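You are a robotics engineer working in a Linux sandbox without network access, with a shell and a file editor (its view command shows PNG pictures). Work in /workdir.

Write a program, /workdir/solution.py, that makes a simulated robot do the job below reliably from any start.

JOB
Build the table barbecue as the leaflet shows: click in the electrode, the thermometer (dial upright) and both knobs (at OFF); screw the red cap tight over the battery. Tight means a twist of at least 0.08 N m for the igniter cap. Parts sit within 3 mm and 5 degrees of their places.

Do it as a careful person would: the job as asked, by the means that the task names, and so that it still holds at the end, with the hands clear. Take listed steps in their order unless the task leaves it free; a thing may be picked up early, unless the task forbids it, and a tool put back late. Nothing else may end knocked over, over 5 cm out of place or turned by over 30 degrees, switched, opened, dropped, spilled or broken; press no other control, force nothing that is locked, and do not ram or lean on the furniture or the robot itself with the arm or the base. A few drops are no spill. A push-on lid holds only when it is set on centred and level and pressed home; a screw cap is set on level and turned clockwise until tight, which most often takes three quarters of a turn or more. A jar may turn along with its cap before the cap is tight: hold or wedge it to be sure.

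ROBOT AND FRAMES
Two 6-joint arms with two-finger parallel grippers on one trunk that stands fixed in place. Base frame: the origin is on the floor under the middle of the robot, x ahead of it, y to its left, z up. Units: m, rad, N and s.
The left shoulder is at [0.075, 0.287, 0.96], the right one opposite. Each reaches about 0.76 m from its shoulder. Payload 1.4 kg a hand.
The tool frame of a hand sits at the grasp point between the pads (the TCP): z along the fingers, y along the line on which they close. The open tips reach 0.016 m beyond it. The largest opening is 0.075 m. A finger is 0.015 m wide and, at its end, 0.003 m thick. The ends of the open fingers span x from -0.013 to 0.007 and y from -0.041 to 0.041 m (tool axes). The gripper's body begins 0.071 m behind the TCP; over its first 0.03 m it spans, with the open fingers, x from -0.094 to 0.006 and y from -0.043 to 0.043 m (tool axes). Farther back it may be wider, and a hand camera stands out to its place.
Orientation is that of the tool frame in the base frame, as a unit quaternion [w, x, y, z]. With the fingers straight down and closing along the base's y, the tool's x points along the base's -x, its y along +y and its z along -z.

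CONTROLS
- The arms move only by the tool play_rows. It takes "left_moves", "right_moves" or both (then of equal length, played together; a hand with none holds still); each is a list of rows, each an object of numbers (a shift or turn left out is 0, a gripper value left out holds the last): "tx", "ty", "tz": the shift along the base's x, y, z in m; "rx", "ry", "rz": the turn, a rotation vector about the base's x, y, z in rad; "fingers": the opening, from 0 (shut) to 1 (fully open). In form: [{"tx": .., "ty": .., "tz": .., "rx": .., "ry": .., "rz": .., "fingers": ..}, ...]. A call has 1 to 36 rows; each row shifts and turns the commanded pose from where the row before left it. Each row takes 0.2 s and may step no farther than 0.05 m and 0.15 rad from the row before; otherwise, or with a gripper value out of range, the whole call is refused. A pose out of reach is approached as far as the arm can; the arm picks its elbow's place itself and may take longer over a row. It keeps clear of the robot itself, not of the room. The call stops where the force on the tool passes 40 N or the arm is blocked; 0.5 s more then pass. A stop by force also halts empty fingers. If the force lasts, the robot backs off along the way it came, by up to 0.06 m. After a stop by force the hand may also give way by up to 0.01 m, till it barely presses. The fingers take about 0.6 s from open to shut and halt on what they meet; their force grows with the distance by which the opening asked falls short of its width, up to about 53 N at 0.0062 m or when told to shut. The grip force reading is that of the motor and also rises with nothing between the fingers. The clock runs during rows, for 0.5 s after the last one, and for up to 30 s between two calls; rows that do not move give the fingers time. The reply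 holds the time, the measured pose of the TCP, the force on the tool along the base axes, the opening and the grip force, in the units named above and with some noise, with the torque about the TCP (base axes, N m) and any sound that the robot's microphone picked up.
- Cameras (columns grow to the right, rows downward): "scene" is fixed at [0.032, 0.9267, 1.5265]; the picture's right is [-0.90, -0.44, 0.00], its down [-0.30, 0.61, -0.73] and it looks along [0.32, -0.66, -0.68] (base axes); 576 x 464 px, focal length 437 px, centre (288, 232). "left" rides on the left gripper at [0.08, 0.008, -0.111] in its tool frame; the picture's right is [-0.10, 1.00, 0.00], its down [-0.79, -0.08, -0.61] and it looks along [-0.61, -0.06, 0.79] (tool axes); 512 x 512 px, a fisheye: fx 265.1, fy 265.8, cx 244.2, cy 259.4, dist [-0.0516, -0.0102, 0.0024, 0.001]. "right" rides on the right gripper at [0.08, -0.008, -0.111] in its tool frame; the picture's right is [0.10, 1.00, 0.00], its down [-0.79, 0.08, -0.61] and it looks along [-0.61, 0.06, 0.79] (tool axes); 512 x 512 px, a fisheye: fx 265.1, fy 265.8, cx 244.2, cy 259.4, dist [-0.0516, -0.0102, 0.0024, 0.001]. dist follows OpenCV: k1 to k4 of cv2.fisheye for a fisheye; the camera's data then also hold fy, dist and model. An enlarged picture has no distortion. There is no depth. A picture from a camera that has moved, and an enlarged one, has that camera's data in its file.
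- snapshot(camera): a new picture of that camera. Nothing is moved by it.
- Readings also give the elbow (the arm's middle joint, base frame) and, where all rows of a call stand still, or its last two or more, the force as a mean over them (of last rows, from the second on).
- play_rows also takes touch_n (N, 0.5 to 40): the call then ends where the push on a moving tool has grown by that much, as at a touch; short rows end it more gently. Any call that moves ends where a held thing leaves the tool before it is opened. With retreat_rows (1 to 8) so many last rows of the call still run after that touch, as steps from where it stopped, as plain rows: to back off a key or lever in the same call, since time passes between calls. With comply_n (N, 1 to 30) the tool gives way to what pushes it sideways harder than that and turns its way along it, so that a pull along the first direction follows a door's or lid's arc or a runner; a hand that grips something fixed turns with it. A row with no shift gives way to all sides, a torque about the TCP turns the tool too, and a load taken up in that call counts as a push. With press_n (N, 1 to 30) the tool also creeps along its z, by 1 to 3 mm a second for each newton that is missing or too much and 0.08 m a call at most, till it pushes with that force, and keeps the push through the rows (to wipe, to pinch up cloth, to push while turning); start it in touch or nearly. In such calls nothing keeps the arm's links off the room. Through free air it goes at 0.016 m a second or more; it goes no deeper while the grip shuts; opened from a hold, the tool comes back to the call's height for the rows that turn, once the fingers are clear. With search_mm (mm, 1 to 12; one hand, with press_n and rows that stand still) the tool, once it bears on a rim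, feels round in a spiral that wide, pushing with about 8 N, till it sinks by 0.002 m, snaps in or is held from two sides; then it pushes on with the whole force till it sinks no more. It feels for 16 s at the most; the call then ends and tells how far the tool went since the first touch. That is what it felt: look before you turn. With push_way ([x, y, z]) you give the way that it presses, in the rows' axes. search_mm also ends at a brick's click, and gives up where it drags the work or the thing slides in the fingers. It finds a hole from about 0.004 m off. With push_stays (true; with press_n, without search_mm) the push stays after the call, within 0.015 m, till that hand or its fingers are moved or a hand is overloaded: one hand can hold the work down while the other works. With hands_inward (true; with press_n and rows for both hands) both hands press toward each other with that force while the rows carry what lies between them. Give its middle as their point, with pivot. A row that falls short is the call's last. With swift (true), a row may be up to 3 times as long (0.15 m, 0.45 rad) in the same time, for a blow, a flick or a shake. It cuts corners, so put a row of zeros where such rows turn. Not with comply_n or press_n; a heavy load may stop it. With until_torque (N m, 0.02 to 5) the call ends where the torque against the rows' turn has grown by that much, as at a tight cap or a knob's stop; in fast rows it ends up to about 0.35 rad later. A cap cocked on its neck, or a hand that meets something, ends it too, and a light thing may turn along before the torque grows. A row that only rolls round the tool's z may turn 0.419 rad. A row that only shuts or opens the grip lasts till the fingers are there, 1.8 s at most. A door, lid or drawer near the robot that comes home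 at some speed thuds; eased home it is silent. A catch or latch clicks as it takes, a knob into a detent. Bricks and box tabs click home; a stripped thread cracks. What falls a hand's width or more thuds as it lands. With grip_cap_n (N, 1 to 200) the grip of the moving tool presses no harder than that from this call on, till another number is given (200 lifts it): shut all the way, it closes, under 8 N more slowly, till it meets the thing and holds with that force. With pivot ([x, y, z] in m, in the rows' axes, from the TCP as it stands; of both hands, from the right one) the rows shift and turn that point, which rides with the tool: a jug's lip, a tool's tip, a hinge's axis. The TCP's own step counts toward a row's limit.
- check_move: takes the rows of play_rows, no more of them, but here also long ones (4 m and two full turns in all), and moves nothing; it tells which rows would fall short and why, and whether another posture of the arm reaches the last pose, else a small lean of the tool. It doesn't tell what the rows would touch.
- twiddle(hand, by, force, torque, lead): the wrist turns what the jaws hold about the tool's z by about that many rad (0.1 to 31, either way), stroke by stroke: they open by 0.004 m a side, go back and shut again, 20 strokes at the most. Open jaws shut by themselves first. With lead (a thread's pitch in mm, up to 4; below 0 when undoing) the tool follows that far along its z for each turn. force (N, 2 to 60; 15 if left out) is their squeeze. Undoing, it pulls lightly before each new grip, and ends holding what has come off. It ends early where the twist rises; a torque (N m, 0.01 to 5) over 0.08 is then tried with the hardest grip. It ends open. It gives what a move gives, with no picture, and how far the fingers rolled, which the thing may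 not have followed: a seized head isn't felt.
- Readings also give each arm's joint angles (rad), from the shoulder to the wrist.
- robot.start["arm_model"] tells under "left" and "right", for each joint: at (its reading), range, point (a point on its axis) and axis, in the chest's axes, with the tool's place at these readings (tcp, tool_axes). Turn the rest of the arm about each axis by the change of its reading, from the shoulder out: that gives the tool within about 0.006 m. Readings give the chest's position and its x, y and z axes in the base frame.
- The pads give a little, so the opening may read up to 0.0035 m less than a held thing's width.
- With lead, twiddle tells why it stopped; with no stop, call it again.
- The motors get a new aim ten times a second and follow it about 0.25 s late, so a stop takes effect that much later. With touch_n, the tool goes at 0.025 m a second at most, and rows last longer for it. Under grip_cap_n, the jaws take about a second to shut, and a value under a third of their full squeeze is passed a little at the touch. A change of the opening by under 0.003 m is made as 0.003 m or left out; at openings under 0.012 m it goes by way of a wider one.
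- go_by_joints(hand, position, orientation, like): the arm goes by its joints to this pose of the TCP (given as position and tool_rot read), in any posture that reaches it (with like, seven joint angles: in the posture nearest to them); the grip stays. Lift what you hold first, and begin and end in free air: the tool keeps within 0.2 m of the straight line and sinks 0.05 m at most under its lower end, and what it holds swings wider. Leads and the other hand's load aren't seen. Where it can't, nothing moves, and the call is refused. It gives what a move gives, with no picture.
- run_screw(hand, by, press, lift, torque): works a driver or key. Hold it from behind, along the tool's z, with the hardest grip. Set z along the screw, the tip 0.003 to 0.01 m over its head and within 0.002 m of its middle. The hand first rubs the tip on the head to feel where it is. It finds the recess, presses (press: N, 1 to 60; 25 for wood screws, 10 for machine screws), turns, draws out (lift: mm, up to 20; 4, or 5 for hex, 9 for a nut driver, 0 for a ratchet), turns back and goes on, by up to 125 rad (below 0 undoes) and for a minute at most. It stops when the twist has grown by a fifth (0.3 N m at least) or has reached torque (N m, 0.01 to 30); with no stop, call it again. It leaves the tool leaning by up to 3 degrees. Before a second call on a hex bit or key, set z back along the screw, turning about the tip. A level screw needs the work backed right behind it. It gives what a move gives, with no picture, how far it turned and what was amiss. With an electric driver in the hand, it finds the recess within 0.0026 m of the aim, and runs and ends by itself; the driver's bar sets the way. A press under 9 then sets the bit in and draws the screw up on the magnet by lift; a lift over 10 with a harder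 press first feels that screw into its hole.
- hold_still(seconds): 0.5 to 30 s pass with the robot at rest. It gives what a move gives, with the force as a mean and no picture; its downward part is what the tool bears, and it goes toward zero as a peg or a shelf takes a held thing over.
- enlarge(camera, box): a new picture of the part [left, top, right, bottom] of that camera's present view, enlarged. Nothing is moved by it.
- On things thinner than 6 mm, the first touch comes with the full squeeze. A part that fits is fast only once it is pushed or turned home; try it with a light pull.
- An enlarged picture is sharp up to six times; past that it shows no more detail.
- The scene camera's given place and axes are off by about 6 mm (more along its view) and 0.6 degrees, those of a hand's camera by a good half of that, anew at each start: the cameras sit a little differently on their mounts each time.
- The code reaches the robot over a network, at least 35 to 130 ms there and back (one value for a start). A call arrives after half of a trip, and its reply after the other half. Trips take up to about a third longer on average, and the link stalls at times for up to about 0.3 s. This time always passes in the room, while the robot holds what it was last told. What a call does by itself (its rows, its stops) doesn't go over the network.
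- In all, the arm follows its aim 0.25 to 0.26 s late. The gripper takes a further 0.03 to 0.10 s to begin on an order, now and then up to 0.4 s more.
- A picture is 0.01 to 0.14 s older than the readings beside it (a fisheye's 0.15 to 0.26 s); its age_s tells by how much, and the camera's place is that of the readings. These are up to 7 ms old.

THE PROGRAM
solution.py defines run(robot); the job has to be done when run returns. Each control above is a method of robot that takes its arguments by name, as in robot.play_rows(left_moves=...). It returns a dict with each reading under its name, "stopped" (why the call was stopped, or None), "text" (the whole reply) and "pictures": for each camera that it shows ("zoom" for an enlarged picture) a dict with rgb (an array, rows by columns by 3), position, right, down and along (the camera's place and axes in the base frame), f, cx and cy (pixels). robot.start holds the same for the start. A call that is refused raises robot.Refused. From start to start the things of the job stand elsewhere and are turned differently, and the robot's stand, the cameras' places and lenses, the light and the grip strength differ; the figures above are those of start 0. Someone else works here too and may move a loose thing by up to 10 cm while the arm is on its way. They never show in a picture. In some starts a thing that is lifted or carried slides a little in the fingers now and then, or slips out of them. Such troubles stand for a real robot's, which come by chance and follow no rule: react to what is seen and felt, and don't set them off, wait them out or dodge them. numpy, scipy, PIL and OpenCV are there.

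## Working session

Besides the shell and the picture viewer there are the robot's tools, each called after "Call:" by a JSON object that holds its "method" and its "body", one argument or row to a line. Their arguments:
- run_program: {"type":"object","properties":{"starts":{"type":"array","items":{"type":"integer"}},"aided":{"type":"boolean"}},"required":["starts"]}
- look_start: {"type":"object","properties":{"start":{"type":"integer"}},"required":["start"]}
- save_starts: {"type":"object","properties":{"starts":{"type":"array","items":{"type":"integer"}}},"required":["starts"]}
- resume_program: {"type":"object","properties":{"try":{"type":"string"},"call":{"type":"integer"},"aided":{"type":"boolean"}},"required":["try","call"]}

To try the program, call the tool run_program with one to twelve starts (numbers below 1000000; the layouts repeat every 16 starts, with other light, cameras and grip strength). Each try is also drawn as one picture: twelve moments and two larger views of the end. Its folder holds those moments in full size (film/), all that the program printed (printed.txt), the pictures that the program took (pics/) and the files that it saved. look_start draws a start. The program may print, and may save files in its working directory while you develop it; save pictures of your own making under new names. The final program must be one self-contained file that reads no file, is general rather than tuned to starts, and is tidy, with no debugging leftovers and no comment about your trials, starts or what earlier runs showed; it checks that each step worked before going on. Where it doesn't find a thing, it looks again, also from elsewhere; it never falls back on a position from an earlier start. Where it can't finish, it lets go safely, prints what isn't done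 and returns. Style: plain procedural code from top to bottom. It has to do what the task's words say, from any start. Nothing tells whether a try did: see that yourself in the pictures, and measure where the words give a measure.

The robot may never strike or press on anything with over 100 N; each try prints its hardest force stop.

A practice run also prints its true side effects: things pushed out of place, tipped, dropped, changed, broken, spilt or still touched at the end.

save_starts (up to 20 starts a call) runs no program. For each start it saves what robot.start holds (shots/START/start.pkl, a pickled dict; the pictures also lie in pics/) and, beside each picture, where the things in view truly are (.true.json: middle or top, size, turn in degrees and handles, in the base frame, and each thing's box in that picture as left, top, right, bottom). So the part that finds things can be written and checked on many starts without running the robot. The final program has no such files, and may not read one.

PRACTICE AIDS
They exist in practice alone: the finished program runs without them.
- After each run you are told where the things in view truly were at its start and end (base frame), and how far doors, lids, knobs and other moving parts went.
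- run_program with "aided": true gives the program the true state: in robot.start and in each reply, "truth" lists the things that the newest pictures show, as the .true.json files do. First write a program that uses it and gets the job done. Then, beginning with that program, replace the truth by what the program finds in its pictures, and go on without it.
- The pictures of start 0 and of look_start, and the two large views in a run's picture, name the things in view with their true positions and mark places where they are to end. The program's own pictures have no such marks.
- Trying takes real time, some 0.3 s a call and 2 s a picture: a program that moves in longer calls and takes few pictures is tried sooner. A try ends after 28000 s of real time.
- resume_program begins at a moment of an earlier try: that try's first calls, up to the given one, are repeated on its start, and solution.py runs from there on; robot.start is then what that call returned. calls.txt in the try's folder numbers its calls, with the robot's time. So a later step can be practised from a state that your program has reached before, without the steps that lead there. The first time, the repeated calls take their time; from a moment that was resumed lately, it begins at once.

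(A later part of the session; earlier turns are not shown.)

```bash
cd /workdir && wc -l src/*.py && grep -n "wrap" -r src dev/*.py | head -20 && grep -n "SAG\|look_at_seat\|on trial\|squeeze=" -r src dev/rt.py
```

```text
   108 src/a_base.py
   110 src/b_mesh.py
   247 src/c_models.py
   198 src/d_fit.py
    90 src/e_arm.py
   229 src/f_world.py
   350 src/g_motion.py
   183 src/h_sight.py
   436 src/i_find.py
   130 src/i_gone.py
   340 src/j_plan.py
   335 src/k_handle.py
   101 src/l_turn.py
   232 src/m_job.py
  3089 total
src/a_base.py:92:def wrap(a):
dev/audit.py:17:                if norm(e)<60: last[k,i]=(e,t['tilt'],0 if KINDS[k]['turns']==ROUND and k!='thermometer' else min(abs(wrap(yaw_of(A)))/DEG for A in (alike(KINDS[k],T) if k not in('thermometer','knob') else [T])),int(f[-8:-4]))
dev/k0.py:19:def wrap(a): return (a+np.pi)%(2*np.pi)-np.pi
dev/moves.py:17:            print(os.path.basename(d),n0,name,np.rint(middle_of(name,A)[:2]/MM),'->',np.rint(middle_of(name,B)[:2]/MM),'dist %.0f turn %.0f clear %.0f edge %.0f'%(norm(middle_of(name,A)-middle_of(name,B))/MM,wrap(yaw_of(B@inverse(A)))/DEG,clearance(dots,obstacles(name),.1)/MM,within_table(dots).min()/MM))
dev/rt.py:77:    log('SEAT',name,'believed',fmt(seat_error(name,seat)),' true','' if T is None else f"{(T[:3,3]-seat[:3,3])/MM} tilt {tilt_of(T)/DEG:.0f} yaw {wrap(yaw_of(T)-yaw_of(seat))/DEG:.0f}")
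dev/rt.py:100:def REPORT_MARKS(n,l,c,m): log('marks',n,l.get('n'),f'facing {c:.2f} peak {m.max()-np.median(m):.2f} at {wrap(m.argmax()*DEG)/DEG:.0f}')
dev/rt.py:116:def _wrap_aim(name):
dev/rt.py:124:_wrap_aim('home_in');_wrap_aim('lower')
src/f_world.py:69:                          torque=np.array(reply[hand + "_wrist_torque"]), squeeze=reply[hand + "_gripper_force"])
src/i_find.py:256:    """Enters a thing on the table at a guessed pose, on trial, and fits it to the picture from T; the merit tells how
src/k_handle.py:237:def look_at_seat(name, seat, closely=True):
src/k_handle.py:252:        look_at_seat(name, seat, closely=turn == 0)
src/k_handle.py:284:    if look_at_seat(name, seat, False) is False and host == "firebox":
src/k_handle.py:297:        look_at_seat(name, seat)
src/k_handle.py:331:        look_at_seat(name, seat)
src/g_motion.py:48:def set_fingers(hand, gap, squeeze=200, wait=1):
src/e_arm.py:7:ZEROS, SAG, SLOP, FOOT = slice(0, 6), slice(6, 9), slice(9, 15), slice(15, 18)
src/c_models.py:192:    return dict(facts, tools=tools, points=points, widths=widths, costs=costs, slack=slack * MM, squeeze=squeeze,
dev/rt.py:113:_las=look_at_seat
dev/rt.py:114:def look_at_seat(n,s,*a,**k): r=_las(n,s,*a,**k);tell(n,s);return r
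```

```bash
cd /workdir && cat dev/rt.py && cat dev/h_full.py && cat build.py
```

```text
import glob,pickle,time,sys,json,traceback,os
for _f in sorted(glob.glob('/workdir/src/[a-z]_*.py')): exec(compile(open(_f).read(),_f,'exec'))
exec(open('/workdir/dev/truth.py').read())
np.set_printoptions(precision=1,suppress=True,linewidth=170)
DEV=dict(calls=0,t=0,truth={},depth=0,pic=0,t0=time.time(),seat=None)
def log(*a):
    with open('log.txt','a') as f: print(f"{DEV['calls']:4d} {DEV['t']:5.0f}"+' '*DEV['depth'],*a,file=f)
def fmt(s): return ' '.join(f'{v:.1f}' for v in s[:3]/MM)+' |'+' '.join(f'{v:.1f}' for v in s[3:]/DEG)
class Proxy:
    def __init__(s,r): s.r=r;s.start=r.start;s.Refused=r.Refused
    def __getattr__(s,n):
        def f(**k):
            if n=='play_rows' and DEV.get('drop'):
                h,at=DEV['drop'];rows=k.get(h+'_moves')
                if not load_of(h) or 'press_n' in k: DEV['drop']=None
                elif rows and DEV['t']+.2*len(rows)>at:
                    DEV['drop']=None;i=max(int((at-DEV['t'])/.2),0);rows=[dict(r) for r in (rows+[{}]*3)[:i+3]];rows[i]['fingers']=min((ARMS[h]['gap']+.009)/WIDEST,1)
                    log('INJECT',load_of(h),'held at',middle_of(load_of(h))/MM);f(**{h+'_moves':rows});rep=f(**{h+'_moves':[{'fingers':0},{},{}]});return dict(rep,stopped='the thing left the tool')
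            rep=getattr(s.r,n)(**k);DEV['calls']+=1;DEV['t']=rep.get('time_s',DEV['t']);DEV['last']=rep
            if rep.get('truth'): DEV['truth']=rep['truth']
            DEV.setdefault('rec',[]).append((DEV['calls'],n,k,{a:b for a,b in rep.items() if a not in('pictures','truth')}))
            if n not in('snapshot','enlarge'):
                h=k.get('hand') or ('left' if 'left_moves' in k else 'right');ex={a:b for a,b in k.items() if 'moves' not in a}
                odd={a:b for a,b in rep.items() if not a.startswith(('left_','right_','chest','stops so','stopped in','hardest')) and 'joints allow' not in a and a not in('text','pictures','time_s','truth') and b}
                DEV['odd']={a:str(b)[:70] for a,b in odd.items() if a!='stopped'};odd={a:str(b)[:90] for a,b in odd.items()}
                if not DEV.get('quiet'): log('.',n[:4],h[0],len(k.get(h+'_moves',[])),ex or '',np.array(rep[h+'_position'])*1000,'F',np.round(rep.get(h+'_mean force',rep[h+'_force']),1),'g',rep[h+'_finger_gap'],odd or '')
            return rep
        return f
def traced(name,show=lambda *a,**k:'',after=None):
    g=globals();f=g[name]
    def w(*a,**k):
        log(name.upper(),show(*a,**k));DEV['depth']+=1
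        try:
            r=f(*a,**k)
            if after: after(r,*a,**k)
            return r
        except Trouble as e: log('TROUBLE',name,e);raise
        finally: DEV['depth']-=1
    g[name]=w
_picture=picture
def flush_picture():
    l=DEV.pop('lens',None)
    if l is None: return
    os.makedirs('ov',exist_ok=True);C=l['C']
    im=l['rgb'].copy();sc=1.5 if 'dist' in l else 1.0
    im=cv2.resize(im,None,fx=sc,fy=sc,interpolation=cv2.INTER_CUBIC)
    for u,col in l['marks']:
        u=(u*sc).astype(int);im[u[:,1],u[:,0]]=col
    if 'dist' in l: im=im[30:560,40:710]
    cv2.imwrite(f"ov/{l['n']:04d}.png",im[...,::-1])
    pickle.dump(l['state'],open(f"ov/{l['n']:04d}.pkl",'wb'))
def state(): return pickle.dumps(dict(NODES=NODES,LOSSES=LOSSES,LOST=LOST,FALLEN=FALLEN,ARMS={h:{k:(v if k!='lens' else {a:b for a,b in v.items() if a not in('rgb','tones')}) for k,v in a.items()} for h,a in ARMS.items()},BELIEF=BELIEF,RIG={k:v for k,v in RIG.items() if k not in('robot','views')}))
def picture(hand,around=None):
    flush_picture();l=_picture(hand,around);l['n']=DEV['calls']
    DEV['lens']=dict(l,C=where(hand+' camera'),marks=[],state=(dict(l,truth=DEV['truth']),state()));return l
_sight=sight
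def sight(*a,**k):
    DEV['fit']=r=_sight(*a,**k);return r
_observe=observe
def observe(name,lens,*a,**k):
    cam=lens['hand']+' camera';before=inverse(where(cam))@where(name);r=_observe(name,lens,*a,**k);f=DEV['fit'];C=where(cam)
    if r is not None:
        log('see',name,lens.get('n'),'W' if 'dist' in lens else 'Z',r,f"{f['score']:.2f} {f['count']}",fmt(step_to(C@before,where(name))))
        if DEV.get('lens',{}).get('n')==lens.get('n'):
            B=inverse(C);e=edge_points(lens,kind_of(name)['mesh'],B@where(name),[(m,B@S) for m,S in in_the_way(name)],3)
            DEV['lens']['marks'].append((e['pixel'],(255,0,0) if not r else (255,255,0) if name in('firebox',) else (255,0,255)))
    return r
def true_rel(name,host):
    T={}
    for n in(name,host):
        c=[t for t in DEV['truth'] if truth_kind(t)==NODES[n]['kind']]
        if not c: return None
        T[n]=min((truth_pose(t) for t in c),key=lambda A:norm(A[:3,3]-(inverse(where('table'))@where(n))[:3,3]))
    return inverse(T[host])@T[name]
def tell(name,seat):
    T=true_rel(name,host_of(name))
    log('SEAT',name,'believed',fmt(seat_error(name,seat)),' true','' if T is None else f"{(T[:3,3]-seat[:3,3])/MM} tilt {tilt_of(T)/DEG:.0f} yaw {wrap(yaw_of(T)-yaw_of(seat))/DEG:.0f}")
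def save(tag):
    log('friction',*[ARMS[h]['friction']/DEG*10 for h in HANDS]);flush_picture();os.makedirs('st',exist_ok=True);open(f"st/{DEV['calls']}.pkl",'wb').write(state());log('SAVE',tag,f"real {time.time()-DEV['t0']:.0f}")
def put_back(d):
    for k,v in d.items():
        if k=='LOSSES': LOSSES[:]=v
        else:
            if k=='NODES': NODES.clear()
            globals()[k].update(v)
    for h in HANDS:
        if load_of(h) and h+' grip camera' not in NODES: set_grip_camera(load_of(h),h)
def restore(path):
    d=pickle.load(open(path,'rb'))
    RIG['surveyed']=True
    put_back(d)
    for n in things(): NODES[n].setdefault('seat',None);NODES[n].setdefault('astray',False)
    for a in ARMS.values(): a.setdefault('flank',np.zeros(6));a.setdefault('lag',np.zeros(6))
    DEV['calls']=int(os.path.basename(path)[:-4])
traced('travel',lambda h,T,*a,**k:f'{h} {np.round(T[:3,3]*1000)} tilt {180-tilt_of(T)/DEG:.0f}')
traced('take',lambda n,p:f"{n} {p['hand']} cost {p['cost']:.1f}",lambda r,n,p:r and (log('held',fmt(step_to(inverse(p['tool']),NODES[n]['T']))),save('took '+n)))
traced('set_down',lambda n,h,s:f'{n} {h} {s[:3,3]*1000}',lambda r,n,*a:save('down '+n))
traced('feed_in',lambda n,r:n+f' roll {tilt_of(r)/DEG:.0f}')
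traced('make_fast',lambda n,s,r:n,lambda r,n,s,_:(tell(n,s),save('put '+n)))
def REPORT_MARKS(n,l,c,m): log('marks',n,l.get('n'),f'facing {c:.2f} peak {m.max()-np.median(m):.2f} at {wrap(m.argmax()*DEG)/DEG:.0f}')
for _n in('push_aside','set_upright','screw_tight','press_home','find_marks','check_seated','lose','search','back_off','recover','find_firebox_anew','reach_back','find_fallen','plan_fetch','square_up','check_layer'): traced(_n,lambda a,*b,**k:a if isinstance(a,(str,list)) else '')
_print=print
def print(*a,**k):
    if 'file' in k: return _print(*a,**k)
    _print(*a,**k);log('PRINT',*a)
    if sys.exc_info()[0] and not isinstance(sys.exc_info()[1],Trouble): log('CRASH',traceback.format_exc());_print('CRASH',traceback.format_exc()[-300:])
_assemble=assemble
def assemble():
    log('FOUND',*['%s %.0f/%.0f;'%((n,)+truth_error(NODES[n]['kind'],where(n))) for n in things() if n!='stand' and NODES[n]['parent']=='table'],'stand',(where('stand')[:2,3]-ROOM[layout()]-np.array([.0124,.0064]))/MM,'MISSING',missing())
    for h in HANDS: log(h,ARMS[h]['errors'][:9]/DEG,fmt(step_to(ARMS[h]['mount'],NODES[h+' camera']['T'])))
    pickle.dump(DEV.get('cands'),open('cands.pkl','wb'));save('survey');_assemble()
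whole=run
_las=look_at_seat
def look_at_seat(n,s,*a,**k): r=_las(n,s,*a,**k);tell(n,s);return r
traced('let_go',lambda n,*a:n)
def _wrap_aim(name):
    f=globals()[name]
    def w(hand,aim,points,*a,**k):
        old=DEV.get('aim');DEV['aim']=aim;c=DEV['calls'];b=offset_to(hand,aim,points);DEV['depth']+=2
        try: r=f(hand,aim,points,*a,**k)
        finally: DEV['depth']-=2;DEV['aim']=old
        log(name,DEV['calls']-c,'calls',-b/MM,'->',-offset_to(hand,aim,points)/MM,'rot',step_to(aim,where(hand))[3:]/DEG);return r
    globals()[name]=w
_wrap_aim('home_in');_wrap_aim('lower')
_shove=shove
def shove(hand,points,move,wrist=(0,0,0)):
    q0=DEV.get('quiet');DEV['quiet']=True;p=carry(where(hand),points).mean(0);_shove(hand,points,move,wrist);DEV['quiet']=q0;aim=DEV.get('aim')
    log('>',move/MM,*(['w',np.array(wrist)/DEG] if any(wrist) else []),'did',(carry(where(hand),points).mean(0)-p)/MM,*(['at',-offset_to(hand,aim,points)/MM] if aim is not None else []),'F',ARMS[hand]['force'],DEV['odd'] or '')
def aided_start(robot,s):
    begin_belief(robot.start);enter_truth(all_truth(s),s,2)
    for h in HANDS: log('fingers',h,find_own_fingers(h,dict(ARMS[h]['lens'],hand=h)))
    for i,(h,x,y,turn) in enumerate([('left',-.24,0,0),('left',-.37,-.13,-.4),('left',-.36,.28,0),('left',-.22,-.02,-.9),('right',-.25,-.05,.3),('right',-.36,-.2,0),('right',-.17,-.26,0)]):
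        travel(h,view_of(h,carry(where('stand'),np.array([x,y,.03])),turn));l=picture(h)
        observe('firebox',l,1,16 if i in(0,4) else 5)
        for k in('grate','hood','cap','knob','cup','tent'):
            for n in things(k): observe(n,l)
        log('fingers',h,find_own_fingers(h,l))
    for h in HANDS: log(h,ARMS[h]['errors'][:9]/DEG,fmt(step_to(ARMS[h]['mount'],NODES[h+' camera']['T'])))
    save('survey')
def dev_run(robot,job):
    RIG['robot']=Proxy(robot);describe_kinds()
    try: job(RIG['robot'])
    except Exception: log(traceback.format_exc());print(traceback.format_exc()[-60:])
    finally: flush_picture();pickle.dump(DEV.get('rec'),open('rec.pkl','wb'))
def layout(): return int(os.getcwd().split('start')[-1].split('_')[0])%16
def restore_ov(run,n):
    l,st=pickle.load(open(glob.glob(f'/workdir/runs/{run}*')[0]+f'/ov/{n:04d}.pkl','rb'))
    put_back(pickle.loads(st))
    DEV['calls']=n

def REPORT_FALLEN(n,b,views,pool):
    k=n.split()[0];log('fallen',n,f"m {b['merit']:.2f} r {b['rank']:.2f} pool {len(pool)} at",mid_of(k,b['T'])/MM,f"tilt {tilt_of(b['T'])/DEG:.0f}",'true',[(t['centre'],t.get('tilt')) for t in DEV['truth'] if truth_kind(t)==k])
    os.makedirs('ov',exist_ok=True);ims=[]
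    for v in views:
        l=sharpest(n,b['T'],v);e=edge_points(l,KINDS[k]['mesh'],inverse(l['outlook'][0])@b['T'],[],3);im=l['rgb'].copy();u=e['pixel'].astype(int);im[u[:,1],u[:,0]]=(255,0,255);ims.append(cv2.resize(im,(400,400),interpolation=cv2.INTER_AREA))
    cv2.imwrite(f"ov/fallen{DEV['calls']}.png",np.hstack(ims)[...,::-1])
    pickle.dump((n,[[{a:c for a,c in l.items() if a not in('odds','tones')} for l in v] for v in views],[(r,[v is o for v in views].index(True)) for r,o in pool],state(),DEV['truth']),open(f"ov/fallen{DEV['calls']}.pkl",'wb'))
def mid_of(k,T): return carry(T,(KINDS[k]['shell']['low']+KINDS[k]['shell']['high'])/2)
def truth_error(k,T):
    TT=[(truth_kind(t),raised(truth_pose(t),.74)) for t in list(DEV['truth'])+all_truth(layout())]
    if things('firebox') and k!='firebox': T=next(A for a,A in TT if a=='firebox')@inverse(where('firebox'))@T
    c=[A for a,A in TT if a==k]
    if not c: return np.nan,np.nan
    A=min(c,key=lambda A:norm(mid_of(k,A)-mid_of(k,T)));lie=abs(A[2,2])<.9
    return norm(mid_of(k,A)-mid_of(k,T))/MM,(np.arccos(np.clip(A[:3,2]@T[:3,2],-1,1)) if KINDS[k]['turns']==ROUND else min(norm(step_to(T,B)[3:]) for B in alike(KINDS[k],A)))/DEG
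def REPORT(name,lens,r):
    k=name.split()[0]
    try: e,a=truth_error(k,r['T'])
    except Exception: e=a=np.nan
    log('cand',name,lens.get('n'),'Z' if 'box' in lens else 'W',f"m {r['merit']:.2f} s {r['score']:.2f} c {r['colour']:.2f} b {r['bare']:.2f} v {r['shown']:.2f} err {e:.0f} {a:.0f}")
    DEV.setdefault('cands',[]).append(dict(name=name,n=lens.get('n'),zoom='box' in lens,e=e,a=a,**{k:r[k] for k in('merit','score','colour','bare','shown','T','guess')}))
_scan=scan
def scan(h):
    _scan(h);log('stand now',(where('stand')[:2,3]-ROOM[layout()]-np.array([.0124,.0064]))/MM,'missing',len(missing()))

_choose=choose_part;SKIP=[]
def odd_truth():
    for t in DEV['truth']:
        k=truth_kind(t)
        if k in SEATS:
            T=truth_pose(t)
            if not any(truth_kind(u)==k and norm(truth_pose(u)[:3,3]-T[:3,3])<.004 for u in all_truth(layout())) and not any(NODES[n]['seat'] is not None and norm(middle_of(n)[:2]-T[:2,3])<.03 for n in things(k)): log('TRUE',k,T[:3,3]/MM,'tilt %.0f'%(tilt_of(T)/DEG))
def choose_part(k,s):
    try: return _choose(k,s)
    except Trouble:
        save('notfound');SKIP.append((k,s));raise
_open=open_seats
def open_seats(): return [(k,s) for k,s in _open() if not any(k==a and s is b for a,b in SKIP)]
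_survey=survey
def survey(rounds,wanted): _survey(rounds if rounds[0]==0 else rounds[:DEV.get('rounds',1)],wanted)
_scan2=scan
def scan(h):
    _scan2(h)
    if LOST: odd_truth()

_grasp=grasp;DICE=np.random.default_rng(int(time.time()))
def grasp(name,plan):
    r=_grasp(name,plan)
    if r and NODES[name]['origin']!=None and not started_now(name) and DICE.random()<DEV.get('p',{}).get(NODES[name]['kind'],DEV.get('p',{}).get('all',0)) and DEV.get('drops',0)<DEV.get('most',99):
        DEV['drop']=(plan['hand'],DEV['t']+DICE.uniform(1.8,8));DEV['drops']=DEV.get('drops',0)+1
    return r
def started_now(name): return name in STARTED and middle_of(name)[2]>table_height()+.08
_recover=recover
def recover(k,attempt):
    try: _recover(k,attempt)
    finally:
        if attempt>=DEV.get('patience',5):
            log('SKIPPED',k);SKIP.append(open_seats()[0])
exec(open('/workdir/dev/rt.py').read())
def run(robot):
    DEV['quiet']=True;dev_run(robot,whole)
import glob,re,sys
s='\n\n\n'.join(open(f).read().strip('\n') for f in sorted(glob.glob('/workdir/src/[a-z]_*.py')))+'\n'
s=re.sub(r'^ *REPORT\w*\(.*\n','',s,flags=re.M)
open(sys.argv[1] if len(sys.argv)>1 else '/workdir/solution.py','w').write(s)
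print(len(s.splitlines()),'lines; longest',max(map(len,s.splitlines())))
```

```bash
cd /workdir && cat src/a_base.py | sed -n 1,108p && sed -n 1,20p src/e_arm.py && sed -n 140,152p src/c_models.py && sed -n 252,260p src/i_find.py && sed -n 60,75p src/f_world.py
```

```text
"""Builds the table barbecue with two soft arms, guided by the hand cameras."""
import functools
import itertools

import cv2
import numpy as np
from scipy.spatial import ConvexHull, cKDTree
from scipy.spatial.transform import Rotation

cv2.setNumThreads(1)
MM = 0.001
DEG = np.pi / 180
UP = np.array([0.0, 0.0, 1.0])

# ---------------------------------------------------------------- poses


def rot_x(a):
    c, s = np.cos(a), np.sin(a)
    return np.array([[1, 0, 0], [0, c, -s], [0, s, c]])


def rot_y(a):
    c, s = np.cos(a), np.sin(a)
    return np.array([[c, 0, s], [0, 1, 0], [-s, 0, c]])


def rot_z(a):
    c, s = np.cos(a), np.sin(a)
    return np.array([[c, -s, 0], [s, c, 0], [0, 0, 1]])


def rot(vector):
    return cv2.Rodrigues(np.asarray(vector, float))[0]


def rotvec(R):
    return Rotation.from_matrix(R).as_rotvec()


def pose(R=np.eye(3), p=(0, 0, 0)):
    T = np.eye(4)
    T[:3, :3] = R
    T[:3, 3] = p
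    return T


def shift(x, y, z):
    return pose(p=(x, y, z))


def spin(a):
    return pose(rot_z(a))


def raised(T, height):
    return shift(0, 0, height) @ T


def inverse(T):
    return np.linalg.inv(T)


def carry(T, points):
    """Points moved by a pose, or by each of a stack of poses."""
    moved = np.atleast_2d(points) @ np.swapaxes(T[..., :3, :3], -1, -2) + T[..., None, :3, 3]
    return moved if np.ndim(points) > 1 else moved[..., 0, :]


def nudge(T, step):
    """T shifted by step[:3] and turned by step[3:] about its origin, both in the outer axes."""
    return pose(rot(step[3:]) @ T[:3, :3], T[:3, 3] + step[:3])


def step_to(A, B):
    """The step for which nudge(A, step) is B."""
    return np.r_[B[:3, 3] - A[:3, 3], rotvec(B[:3, :3] @ A[:3, :3].T)]


def skew(v):
    return np.array([[0, -v[2], v[1]], [v[2], 0, -v[0]], [-v[1], v[0], 0]])


def norm(v):
    return np.linalg.norm(v, axis=-1)


def unit(v):
    return v / (norm(v)[..., None] + 1e-12)


def wrap(a):
    return (a + np.pi) % (2 * np.pi) - np.pi


def yaw_of(T):
    return np.arctan2(T[1, 0] - T[0, 1], T[0, 0] + T[1, 1])


def tilt_of(T):
    return np.arccos(np.clip(T[..., 2, 2], -1, 1))


def pointing(yaw, pitch=0.0):
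    """The tool's axes with the fingers down and the camera at the back of this heading, tipped ahead by pitch."""
    return rot_z(yaw) @ rot_y(-pitch) @ np.diag([-1.0, 1.0, -1.0])


# ---------------------------------------------------------------- the arms

HANDS = ("left", "right")
FRICTION = np.array([0.11, 0.27, 0.08, 0.5, 0.42, 0.45]) * DEG
ARMS = {hand: dict(errors=np.zeros(18), heading=np.zeros(6), flank=np.zeros(6), lag=np.zeros(6), friction=FRICTION)
        for hand in HANDS}
ZEROS, SAG, SLOP, FOOT = slice(0, 6), slice(6, 9), slice(9, 15), slice(15, 18)
SIDE = {"left": -1.0, "right": 1.0}
JOINT_LOW = np.array([-2.583, -1.536, 0.035, -1.536, 0.035, -2.059])
JOINT_HIGH = np.array([3.019, 2.059, 3.054, 1.536, 3.107, 2.059])
SHOULDER, UPPER_ARM, FOREARM, WRIST = 0.02, 0.264, np.array([-0.06, 0, 0.245]), 0.074
WRIST_TO_TCP = np.array([0.044, 0, 0.1663])
FOREARM_OUTLINE = [(-112, 35), (-112, 18), (-75, -8), (-40, -35), (0, -40), (-25, 90), (-30, 180), (-22, 245), (-60, 282),
                   (-102, 262), (-104, 215), (-92, 175), (-92, 110), (-100, 60), (-112, 35)]
FOREARM_DOTS = MM * np.array([(x, y, z) for a, b in itertools.pairwise(np.array(FOREARM_OUTLINE))
                              for x, z in np.linspace(a, b, 1 + int(norm(a - b) / 22), False) for y in (-35, 0, 35)])
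MOTOR_DOTS = np.vstack([(-x, 0, WRIST) + 0.033 * unit(np.array(list(itertools.product((-1, 0, 1), repeat=3)), float))[::2]
                        for x in (0.03, 0.055)])


    bends = np.radians([0, 15, 30, 45, 60, 72, 82, 89.9])
    dome = loft([outline(100.4 + 34.1 * np.cos(t) ** 0.8, 54.4 + 34.8 * np.cos(t) ** 0.8, 63.4 * np.sin(t) ** 0.9, 9 + 12 * t)
                 for t in bends], "green")
    grommet = lathe([(12.2, 63.4), (12.2, 67.7), (11.4, 68.8), (5, 68.8), (2.8, 66.5), (2.79, 66.5)],
                    ["green", "steel", "steel", "steel", "black"], 0, -38)
    handle = turned(prism([p[:2] for p in outline(9.9, 7.9, 0, 3.5, 12.4, 98)], -60.3, 60.3, "wood"), rot_z(np.pi / 2))
    posts = [lathe([(7.5, 63.4), (5, 69), (4.7, 90.2)], "steel", s * 48, 12.4, sides=12) for s in (-1, 1)]
    rough = loft([outline(135, 89.5, 0), outline(133, 88, 25), outline(122, 76, 54), outline(108, 62, 64)], "green")
    return [dome, grommet, handle] + posts, [rough, block(0, -38, 12, 12, 63, 69, "steel"), block(0, 12.4, 60.5, 10, 90, 106, "wood")] + posts


def thermometer_pieces():
    """The top of the dial is at +y."""
    return turns[match.argmax()] if unit(eye)[2] > 0.2 and match.max() - np.median(match) > 0.08 else None


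def weigh_pose(name, kind_name, lens, guess, T):
    """Enters a thing on the table at a guessed pose, on trial, and fits it to the picture from T; the merit tells how
    much it looks like it. Any white rim looks like the electrode, unless it has bare table all round."""
    camera = lens["hand"] + " camera"
    leaning = 3.0 if kind_name == "thermometer" else 0.05
    set_node(name, "table", inverse(where("table")) @ guess, doubt(40, 0.3 + leaning / 4, leaning, 30), kind=kind_name,
    arm.update(q=q, lag=GIVE * arm["twists"] - BACKLASH * arm["flank"])


def note_readings(reply):
    for hand in HANDS:
        w, x, y, z = reply[hand + "_tool_rot"]
        ARMS[hand].update(read=pose(Rotation.from_quat([x, y, z, w]).as_matrix(), reply[hand + "_position"]),
                          encoders=np.delete(reply[hand + "_joint angles"], 2), gap=reply[hand + "_finger_gap"],
                          force=np.array(reply.get(hand + "_mean force", reply[hand + "_force"])),
                          torque=np.array(reply[hand + "_wrist_torque"]), squeeze=reply[hand + "_gripper_force"])
        note_pose(hand, ARMS[hand]["read"])


def joint_errors(hand, q):
    """True less read joint angles at this posture, and their dependence on the arm's places in the filter."""
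    points, axes, T = arm_chain(hand, q)
```

```bash
cd /workdir && cat src/k_handle.py
```

```text
# ---------------------------------------------------------------- taking and laying down

SEATED = doubt(1, 1, 1, 1)


def look_at(name, hand):
    """A wide picture for the surroundings and the thing; whether it is where it is believed to be."""
    lens = picture(hand)
    take_bearings(lens)
    return observe(name, lens)


def look_closely(name, hand):
    return observe(name, picture(hand, corners_of(name)))


def opening_for(name, plan):
    """The widest opening, up to the usual one, that the neighbours leave room for."""
    tools, bodies = (where(name) @ plan["tool"])[None], obstacles(name)
    gaps = plan["width"] + np.linspace(kind_of(name)["slack"], 7 * MM, 4)
    return gaps[np.argmin([hand_crowding(tools, gap, bodies)[0] + 0.15 * k for k, gap in enumerate(gaps)])]


def way_up(name, T):
    """The way out for open fingers: plumb, unless the jaws slant."""
    return unit(UP - T[2, 1] * T[:3, 1]) if name in FALLEN or abs(T[2, 1]) > 0.3 and not holder_of(name) else UP


def way_out(hand, T, lift, gap, name):
    """Two poses that lead from T into the open: a little up, then up and aside if there is more room that way."""
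    dots, bodies, up = hand_at(gap)["shell"]["dots"], obstacles(name), way_up(name, T)
    if holder_of(name):
        dots = np.vstack([dots, carry(NODES[name]["T"], kind_of(name)["shell"]["dots"][::2])])
    first = shift(*up * min(lift, 0.02 if holder_of(name) else 0.012)) @ T
    asides = [(0, 0)] + [(r * np.cos(a), r * np.sin(a)) for r in (0.008, 0.018) for a in np.arange(8) * np.pi / 4]
    ends = np.array([shift(x, y, lift) @ shift(*0.03 * up * (1, 1, 0)) @ T for x, y in asides])
    room = np.minimum(clearance(carry(ends, dots), bodies, 0.012), clearance(carry((first + ends) / 2, dots), bodies, 0.012))
    reach = np.minimum(arm_room(hand, joints_for(hand, ends)), 0.1)
    return first, ends[np.argmax(room + 0.2 * reach - 0.25 * norm(np.array(asides)))]


def confirm(name, hand):
    """Looks at a thing and at its neighbours."""
    lens = picture(hand)
    take_bearings(lens)
    if not any([observe(name, lens), look_closely(name, hand)]):
        lose(name)
        raise Trouble("it is not where it was")
    check_places(lens, name, "firebox")


def look_over(name, hand):
    travel(hand, view_of(hand, middle_of(name), distances=(0.24, 0.3)))
    confirm(name, hand)


def check_ends(name, lens, lead):
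    """The electrode's two ends, and the cup's top and bottom, can only be told apart from close by."""
    flip = shift(0, 0, 0.024 if name == "electrode" else 0.0226) @ pose(rot_x(np.pi))
    kept, flipped = (sight(name, lens, where(name) @ T, doubt(2, 1, 0.3, 3), 3, 1)["score"] for T in (np.eye(4), flip))
    if flipped > kept + lead:
        NODES[name]["T"] = NODES[name]["T"] @ flip
        loosen(name, NODES[name]["wander"])
        if name == "cup":
            FALLEN.add(name)
        raise Trouble("it lies the other way round")


def grasp(name, plan):
    """Shuts the fingers on a thing; gives up, and says so, where a closer look shows that the plan does not suit."""
    hand, gap = plan["hand"], opening_for(name, plan)
    pad = carry(inverse(plan["tool"]), plan["point"])[None]

    def approach():
        T = standing(name) @ plan["tool"]
        return (T,) + way_out(hand, T, lift_at(where(name)), gap, name)

    def cost():
        costs = hold_costs(plan["tool"][None], np.array([plan["width"]]), standing(name)[None], obstacles(name))
        return costs[HANDS.index(hand), 0, 0]

    planned = cost()
    travel(hand, approach()[2], gap=gap)
    for first in (True, False):
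        confirm(name, hand)
        if LOST or cost() > planned + 2.5:
            return False
        home_in(hand, approach()[2], pad, 2.5 * MM, tries=3)
        glide(hand, approach()[1], 0.2, wait=2)
        lens = picture(hand, corners_of(name))
        if observe(name, lens) is not False or not first:
            break
        glide(hand, approach()[2], 0.2, wait=2)
    if name == "electrode" or name == "cup" and times_lost(name) and tilt_of(where(name)) < 1:
        check_ends(name, lens, 0.04 if name == "electrode" else 0.22)
    T, low, _ = approach()
    home_in(hand, low, pad, 1.2 * MM, 3 * DEG, 2 * DEG, 3)
    if norm(offset_to(hand, low, pad)[:2]) > 6 * MM:
        raise Trouble("something is in the hand's way")
    lower(hand, T, pad, 0.004, way_up(name, T))
    if offset_to(hand, T, pad)[2] < -6 * MM:
        raise Trouble("the hand does not get down to it")
    set_fingers(hand, 0, kind_of(name)["squeeze"])
    if abs(ARMS[hand]["gap"] - plan["width"]) > 5 * MM:
        loosen(name, NODES[name]["wander"])
        raise Trouble("the fingers missed it")
    note_grip(name, hand, plan)
    return True


def take(name, plan):
    hand = plan["hand"]
    if not grasp(name, plan):
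        return False
    for T in way_out(hand, where(hand), lift_at(where(name)), ARMS[hand]["gap"], name):
        glide(hand, T, 0.25, wait=2)
    check_load(name, picture(hand, corners_of(name)))
    return True


def find_marks(name, hand):
    """Turns what is believed of a round thing about its axis to where its marks are seen, and tells whether they are."""
    node, lens = NODES[name], picture(hand, corners_of(name))
    observe(name, lens)
    turn = turn_to_marks(name, lens, where(name))
    if turn is None:
        return False
    node["T"] = node["T"] @ turn
    if holder_of(name):
        node["point"] = carry(inverse(turn), node["point"])
    loosen(name, np.r_[0, 0, 0, node["T"][:3, 2] * 2 * DEG][:, None])
    observe(name, lens)
    return True


def note_grip(name, hand, plan):
    """The jaws centre and square what they hold; it can still slide and turn between the pads."""
    T = inverse(where(hand)) @ where(name)
    point = carry(T, plan["point"]) * (1, 0, 1)
    R = rot(np.cross(T[:3, :3] @ plan["tool"][:3, 1], (0, 1, 0))) @ T[:3, :3]
    T = pose(R, point - R @ plan["point"])
    arm = lever(T[:3, 3] - point)
    NODES[name]["origin"] = [("table", NODES[name]["T"], 1.0)] * (NODES[name]["parent"] == "table" and name not in FALLEN)
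    FALLEN.discard(name)
    set_node(name, hand, T, arm @ np.diag([MM, 0.5 * MM, MM, 1.5 * DEG, 2 * DEG, 1.5 * DEG]), point=plan["point"], seat=None,
             astray=False, width=plan["width"], wander=arm @ np.diag([2 * MM, 0.3 * MM, 2 * MM, DEG, 4 * DEG, DEG]))
    set_grip_camera(name, hand)


def check_load(name, lens):
    """Looks at the held thing; if it is in plain view but not as it was held, it is sought in all the ways that it can
    swing or roll between the pads. A faint fit as it was held stands unless another is clearly better."""
    hand, node = holder_of(name), NODES[name]
    if observe(name, lens) is not False:
        return
    if share_in_view(name, lens) < 0.65 * share_in_view(name, lens, [(hand_at(ARMS[hand]["gap"])["mesh"], where(hand))]):
        return
    axes = [np.eye(3)[1]] + [node["T"][:3, k] for k, kind_name in enumerate(("hood", "burner")) if node["kind"] == kind_name]
    pivot, spread = carry(node["T"], node["point"]), 1.5 * both(where(hand)[:3, :3]) @ node["wander"]
    swings = [where(hand) @ pose(rot(a * axis), pivot) @ shift(*-pivot) @ node["T"]
              for axis in axes for a in np.arange(-56, 57, 8) * DEG]
    best = max((sight(name, lens, T, spread, 1) for T in swings), key=lambda result: result["score"] * min(result["count"], 80))
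    if max(best["score"] - 0.15, 0.33) < sight(name, lens, where(name), 0.2 * spread, 1)["score"]:
        return
    if best["score"] < (0.33 if name == "hood" else 0.38):
        node["astray"] = True
        raise Trouble("it has shifted in the fingers")
    set_node(name, hand, inverse(where(hand)) @ best["T"], node["wander"])
    take_fit(name, camera_on(name, lens), best, mesh_error(name, camera_on(name, lens)))


def let_go(name, hand, host, slack):
    if holder_of(name):
        reparent(name, host)
    set_fingers(hand, NODES[name]["width"] + slack)
    loosen(name, SEATED)
    NODES[name]["wander"] = 2 * SEATED
    for T in way_out(hand, where(hand), lift_at(where(name)), ARMS[hand]["gap"], name):
        glide(hand, T, 0.15, wait=2)


def tool_for(name, host, seat, height):
    """The tool's pose that holds the thing this high over a seat in the host's frame."""
    return raised(where(host) @ seat, height) @ inverse(NODES[name]["T"])


def set_down(name, host, seat):
    """Stands the held thing on a flat place; if it is let go askew, or not as it was believed to be held, it has to be
    looked for again."""
    hand, astray, foot = holder_of(name), NODES[name]["astray"], NODES[name]["T"][None, :3, 3]
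    askew = min(abs(tilt_of(seat) - tilt_of(rest)) for rest in kind_of(name)["rests"]) > 2 * DEG
    BLOCKED.append((where(host) @ seat)[:3, 3])
    travel(hand, tool_for(name, host, seat, 0.03))
    BLOCKED.pop()
    lens = picture(hand)
    take_bearings(lens)
    if not astray:
        if not askew:
            check_load(name, lens)
        home_in(hand, tool_for(name, host, seat, 0.03), foot, 3 * MM, tries=2)
        glide(hand, tool_for(name, host, seat, 0.007), 0.2, wait=2)
    lower(hand, tool_for(name, host, seat, -0.002 if askew else -0.008), foot, 0.004 if astray else 0.002)
    if askew or astray:
        FALLEN.add(name)
        let_go(name, hand, host, 0.02)
        return lose(name, True)
    let_go(name, hand, host, 9 * MM)
    T = NODES[name]["T"]
    T = pose(rot(np.cross(T[:3, :3] @ seat[2, :3], UP)) @ T[:3, :3], (T[0, 3], T[1, 3], seat[2, 3]))
    set_node(name, host, T, doubt(3, 0.1, 0.1, 3), wander=WANDERS.get(name, ON_TABLE))
    confirm(name, hand)


def push_aside(name, push):
    hand, tip, back = push["hand"], np.array([(0, 0, 0.014)]), shift(0, 0, -0.04)
    kind_of(name)["pushes"] += 1
    look_over(name, hand)
    if LOST:
        return
    travel(hand, where(name) @ push["tools"][0] @ back, gap=0.0)
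    look_at(name, hand)
    start, end = where(name) @ push["tools"]
    home_in(hand, start @ back, tip, 2 * MM, tries=3)
    glide(hand, start @ shift(0, 0, -0.012), 0.2, wait=2)
    lower(hand, start @ shift(0, 0, 0.005 * push["pressed"]), tip, 0.004, -start[:3, 2])
    glide(hand, end, 0.08, wait=2, **dict(press_n=4, push_way=[0, 0, -1]) if push["pressed"] else {})
    set_node(name, "table", inverse(where("table")) @ shift(*push["move"]) @ where(name), doubt(4, 0.1, 0.1, 5))
    glide(hand, shift(*-4 * MM * unit(push["move"])) @ end @ back, 0.2, wait=2)
    look_over(name, hand)


# ---------------------------------------------------------------- putting in

PROBES = MM * np.array([(0, 0), (0, 0), (0, 1), (0, -1), (1.3, 0), (-1.3, 0), (2.5, 0), (-2.5, 0)])


def look_at_seat(name, seat, closely=True):
    """Looks at the held part and at what it goes into; tells whether that was in its place."""
    hand, host = holder_of(name), host_of(name)
    lens = picture(hand)
    seen = take_bearings(lens) if host == "firebox" else observe(host, lens)
    if closely and not is_long(name):
        lens = picture(hand, corners_of(name))
    check_load(name, lens)
    return seen


def line_up(name, seat, height, tolerance, lean):
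    """Looks and corrects in turn until the held part is over its seat."""
    hand, twist = holder_of(name), rule_of(name)["twist"]
    for turn in range(4):
        look_at_seat(name, seat, closely=turn == 0)
        aim, foot = tool_for(name, host_of(name), seat, height), NODES[name]["T"][None, :3, 3]
        swing, cost = norm(seat_error(name, seat)[3:5]), reach_costs(raised(aim, -height)[None], height)[HANDS.index(hand), 0]
        if swing > 3.5 * DEG and cost >= NEVER or swing > 8 * DEG and cost > REGRIP + 1:
            raise Trouble("it has swung too far in the fingers")
        if home_in(hand, aim, foot, tolerance * (1 + turn / 5), lean, twist, 3):
            return


def seat_error(name, seat):
    return step_to(seat, inverse(where(host_of(name))) @ where(name))


def come_to_gate(name, seat, lift):
    """Brings the held part from above, where it is best seen, through the narrow places to just over its seat."""
    hand, host, rule = holder_of(name), host_of(name), rule_of(name)
    line_up(name, seat, lift, 2 * MM, 1.2 * DEG)
    for height in rule["narrows"]:
        glide(hand, tool_for(name, host, seat, height), 0.2, wait=2)
        line_up(name, seat, height, MM, 2.5 * DEG)
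        lower(hand, tool_for(name, host, seat, rule["gate"] + MM), NODES[name]["T"][None, :3, 3], 0.004)
    if not len(rule["narrows"]):
        glide(hand, tool_for(name, host, seat, rule["gate"] + MM), 0.2, wait=2)


def feed_in(name, seat):
    """Lowers the held part into its seat. Where it comes to rest on a rim, it is lifted and tried a little aside;
    where a rim has held up one end, it is brought in anew, away from that end."""
    hand, host, rule = holder_of(name), host_of(name), rule_of(name)
    lift = max(lift_at(where(host) @ seat), rule["gate"] + 0.008)
    above = np.array([tool_for(name, host, seat, lift + extra) for extra in (0.03, 0.02, 0.01, 0)])
    travel(hand, above[np.argmin(reach_costs(above, 0)[HANDS.index(hand)] + np.arange(4))])
    if look_at_seat(name, seat, False) is False and host == "firebox":
        raise Trouble("the firebox is not where it was")
    glide(hand, tool_for(name, host, seat, lift), 0.2, wait=2)
    come_to_gate(name, seat, lift)
    RIG["heard"] = ""
    across, away = (inverse(where(host)) @ where(hand))[:2, 1], np.zeros(2)
    for ahead, aside in PROBES:
        tried = shift(*away + aside * across + ahead * across[::-1] * (1, -1), 0) @ seat
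        for leeway in (2.5 * MM, 3 * MM, 1.0):
            line_up(name, tried, rule["gate"], 0.65 * MM, 2.5 * DEG)
            foot = NODES[name]["T"][None, :3, 3]
            if lower(hand, tool_for(name, host, tried, 0 if rule["drop"] or name == "cap" else -4 * MM), foot, leeway=leeway):
                break
        look_at_seat(name, seat)
        height, lean = seat_error(name, seat)[2], np.cross(seat_error(name, seat)[3:], UP)[:2]
        tipped = norm(lean) > 4 * DEG and is_long(name)
        if height < rule["home"] and not tipped and norm(seat_error(name, seat)[:2]) < 5.5 * MM:
            return
        if tipped:
            away = np.clip(away + 1.2 * MM * unit(lean), -3 * MM, 3 * MM)
            glide(hand, lifted(hand, max(lift - height, 0)), 0.15, wait=2)
            come_to_gate(name, shift(*away, 0) @ seat, lift)
        elif height < rule["gate"] - 7 * MM:
            glide(hand, lifted(hand, rule["gate"] + 5 * MM - height), 0.1)
            glide(hand, tool_for(name, host, seat, rule["gate"] + MM), 0.1)
        else:
            shove(hand, foot, max(rule["gate"] - height, 3 * MM) * UP)
    raise Trouble("it does not go in")


def square_up(name, seat):
    """Stands the held part upright on the axis of its seat, as high and as turned as it is."""
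    error, host = seat_error(name, seat), host_of(name)
    upright = seat @ spin(yaw_of(inverse(where(host) @ seat) @ where(name)))
    home_in(holder_of(name), tool_for(name, host, upright, error[2] + MM), NODES[name]["T"][None, :3, 3], MM, 1.5 * DEG, 3 * DEG, 4)


def press_home(name, seat):
    """Presses till the part has been heard to click; it may have done so as it was lowered."""
    hand, force = holder_of(name), rule_of(name)["press"]
    for push in (force, 1.4 * force, 1.5 * force):
        if push > force:
            square_up(name, seat)
        play(hand, [{}] * 15, press_n=push, push_way=[0, 0, -1])
        play(hand, [{}] * 6, press_n=1, push_way=[0, 0, -1])
        if "snap" in RIG["heard"]:
            return
        look_at_seat(name, seat)
    if seat_error(name, seat)[2] > 1.5 * MM:
        raise Trouble("it does not click")
```

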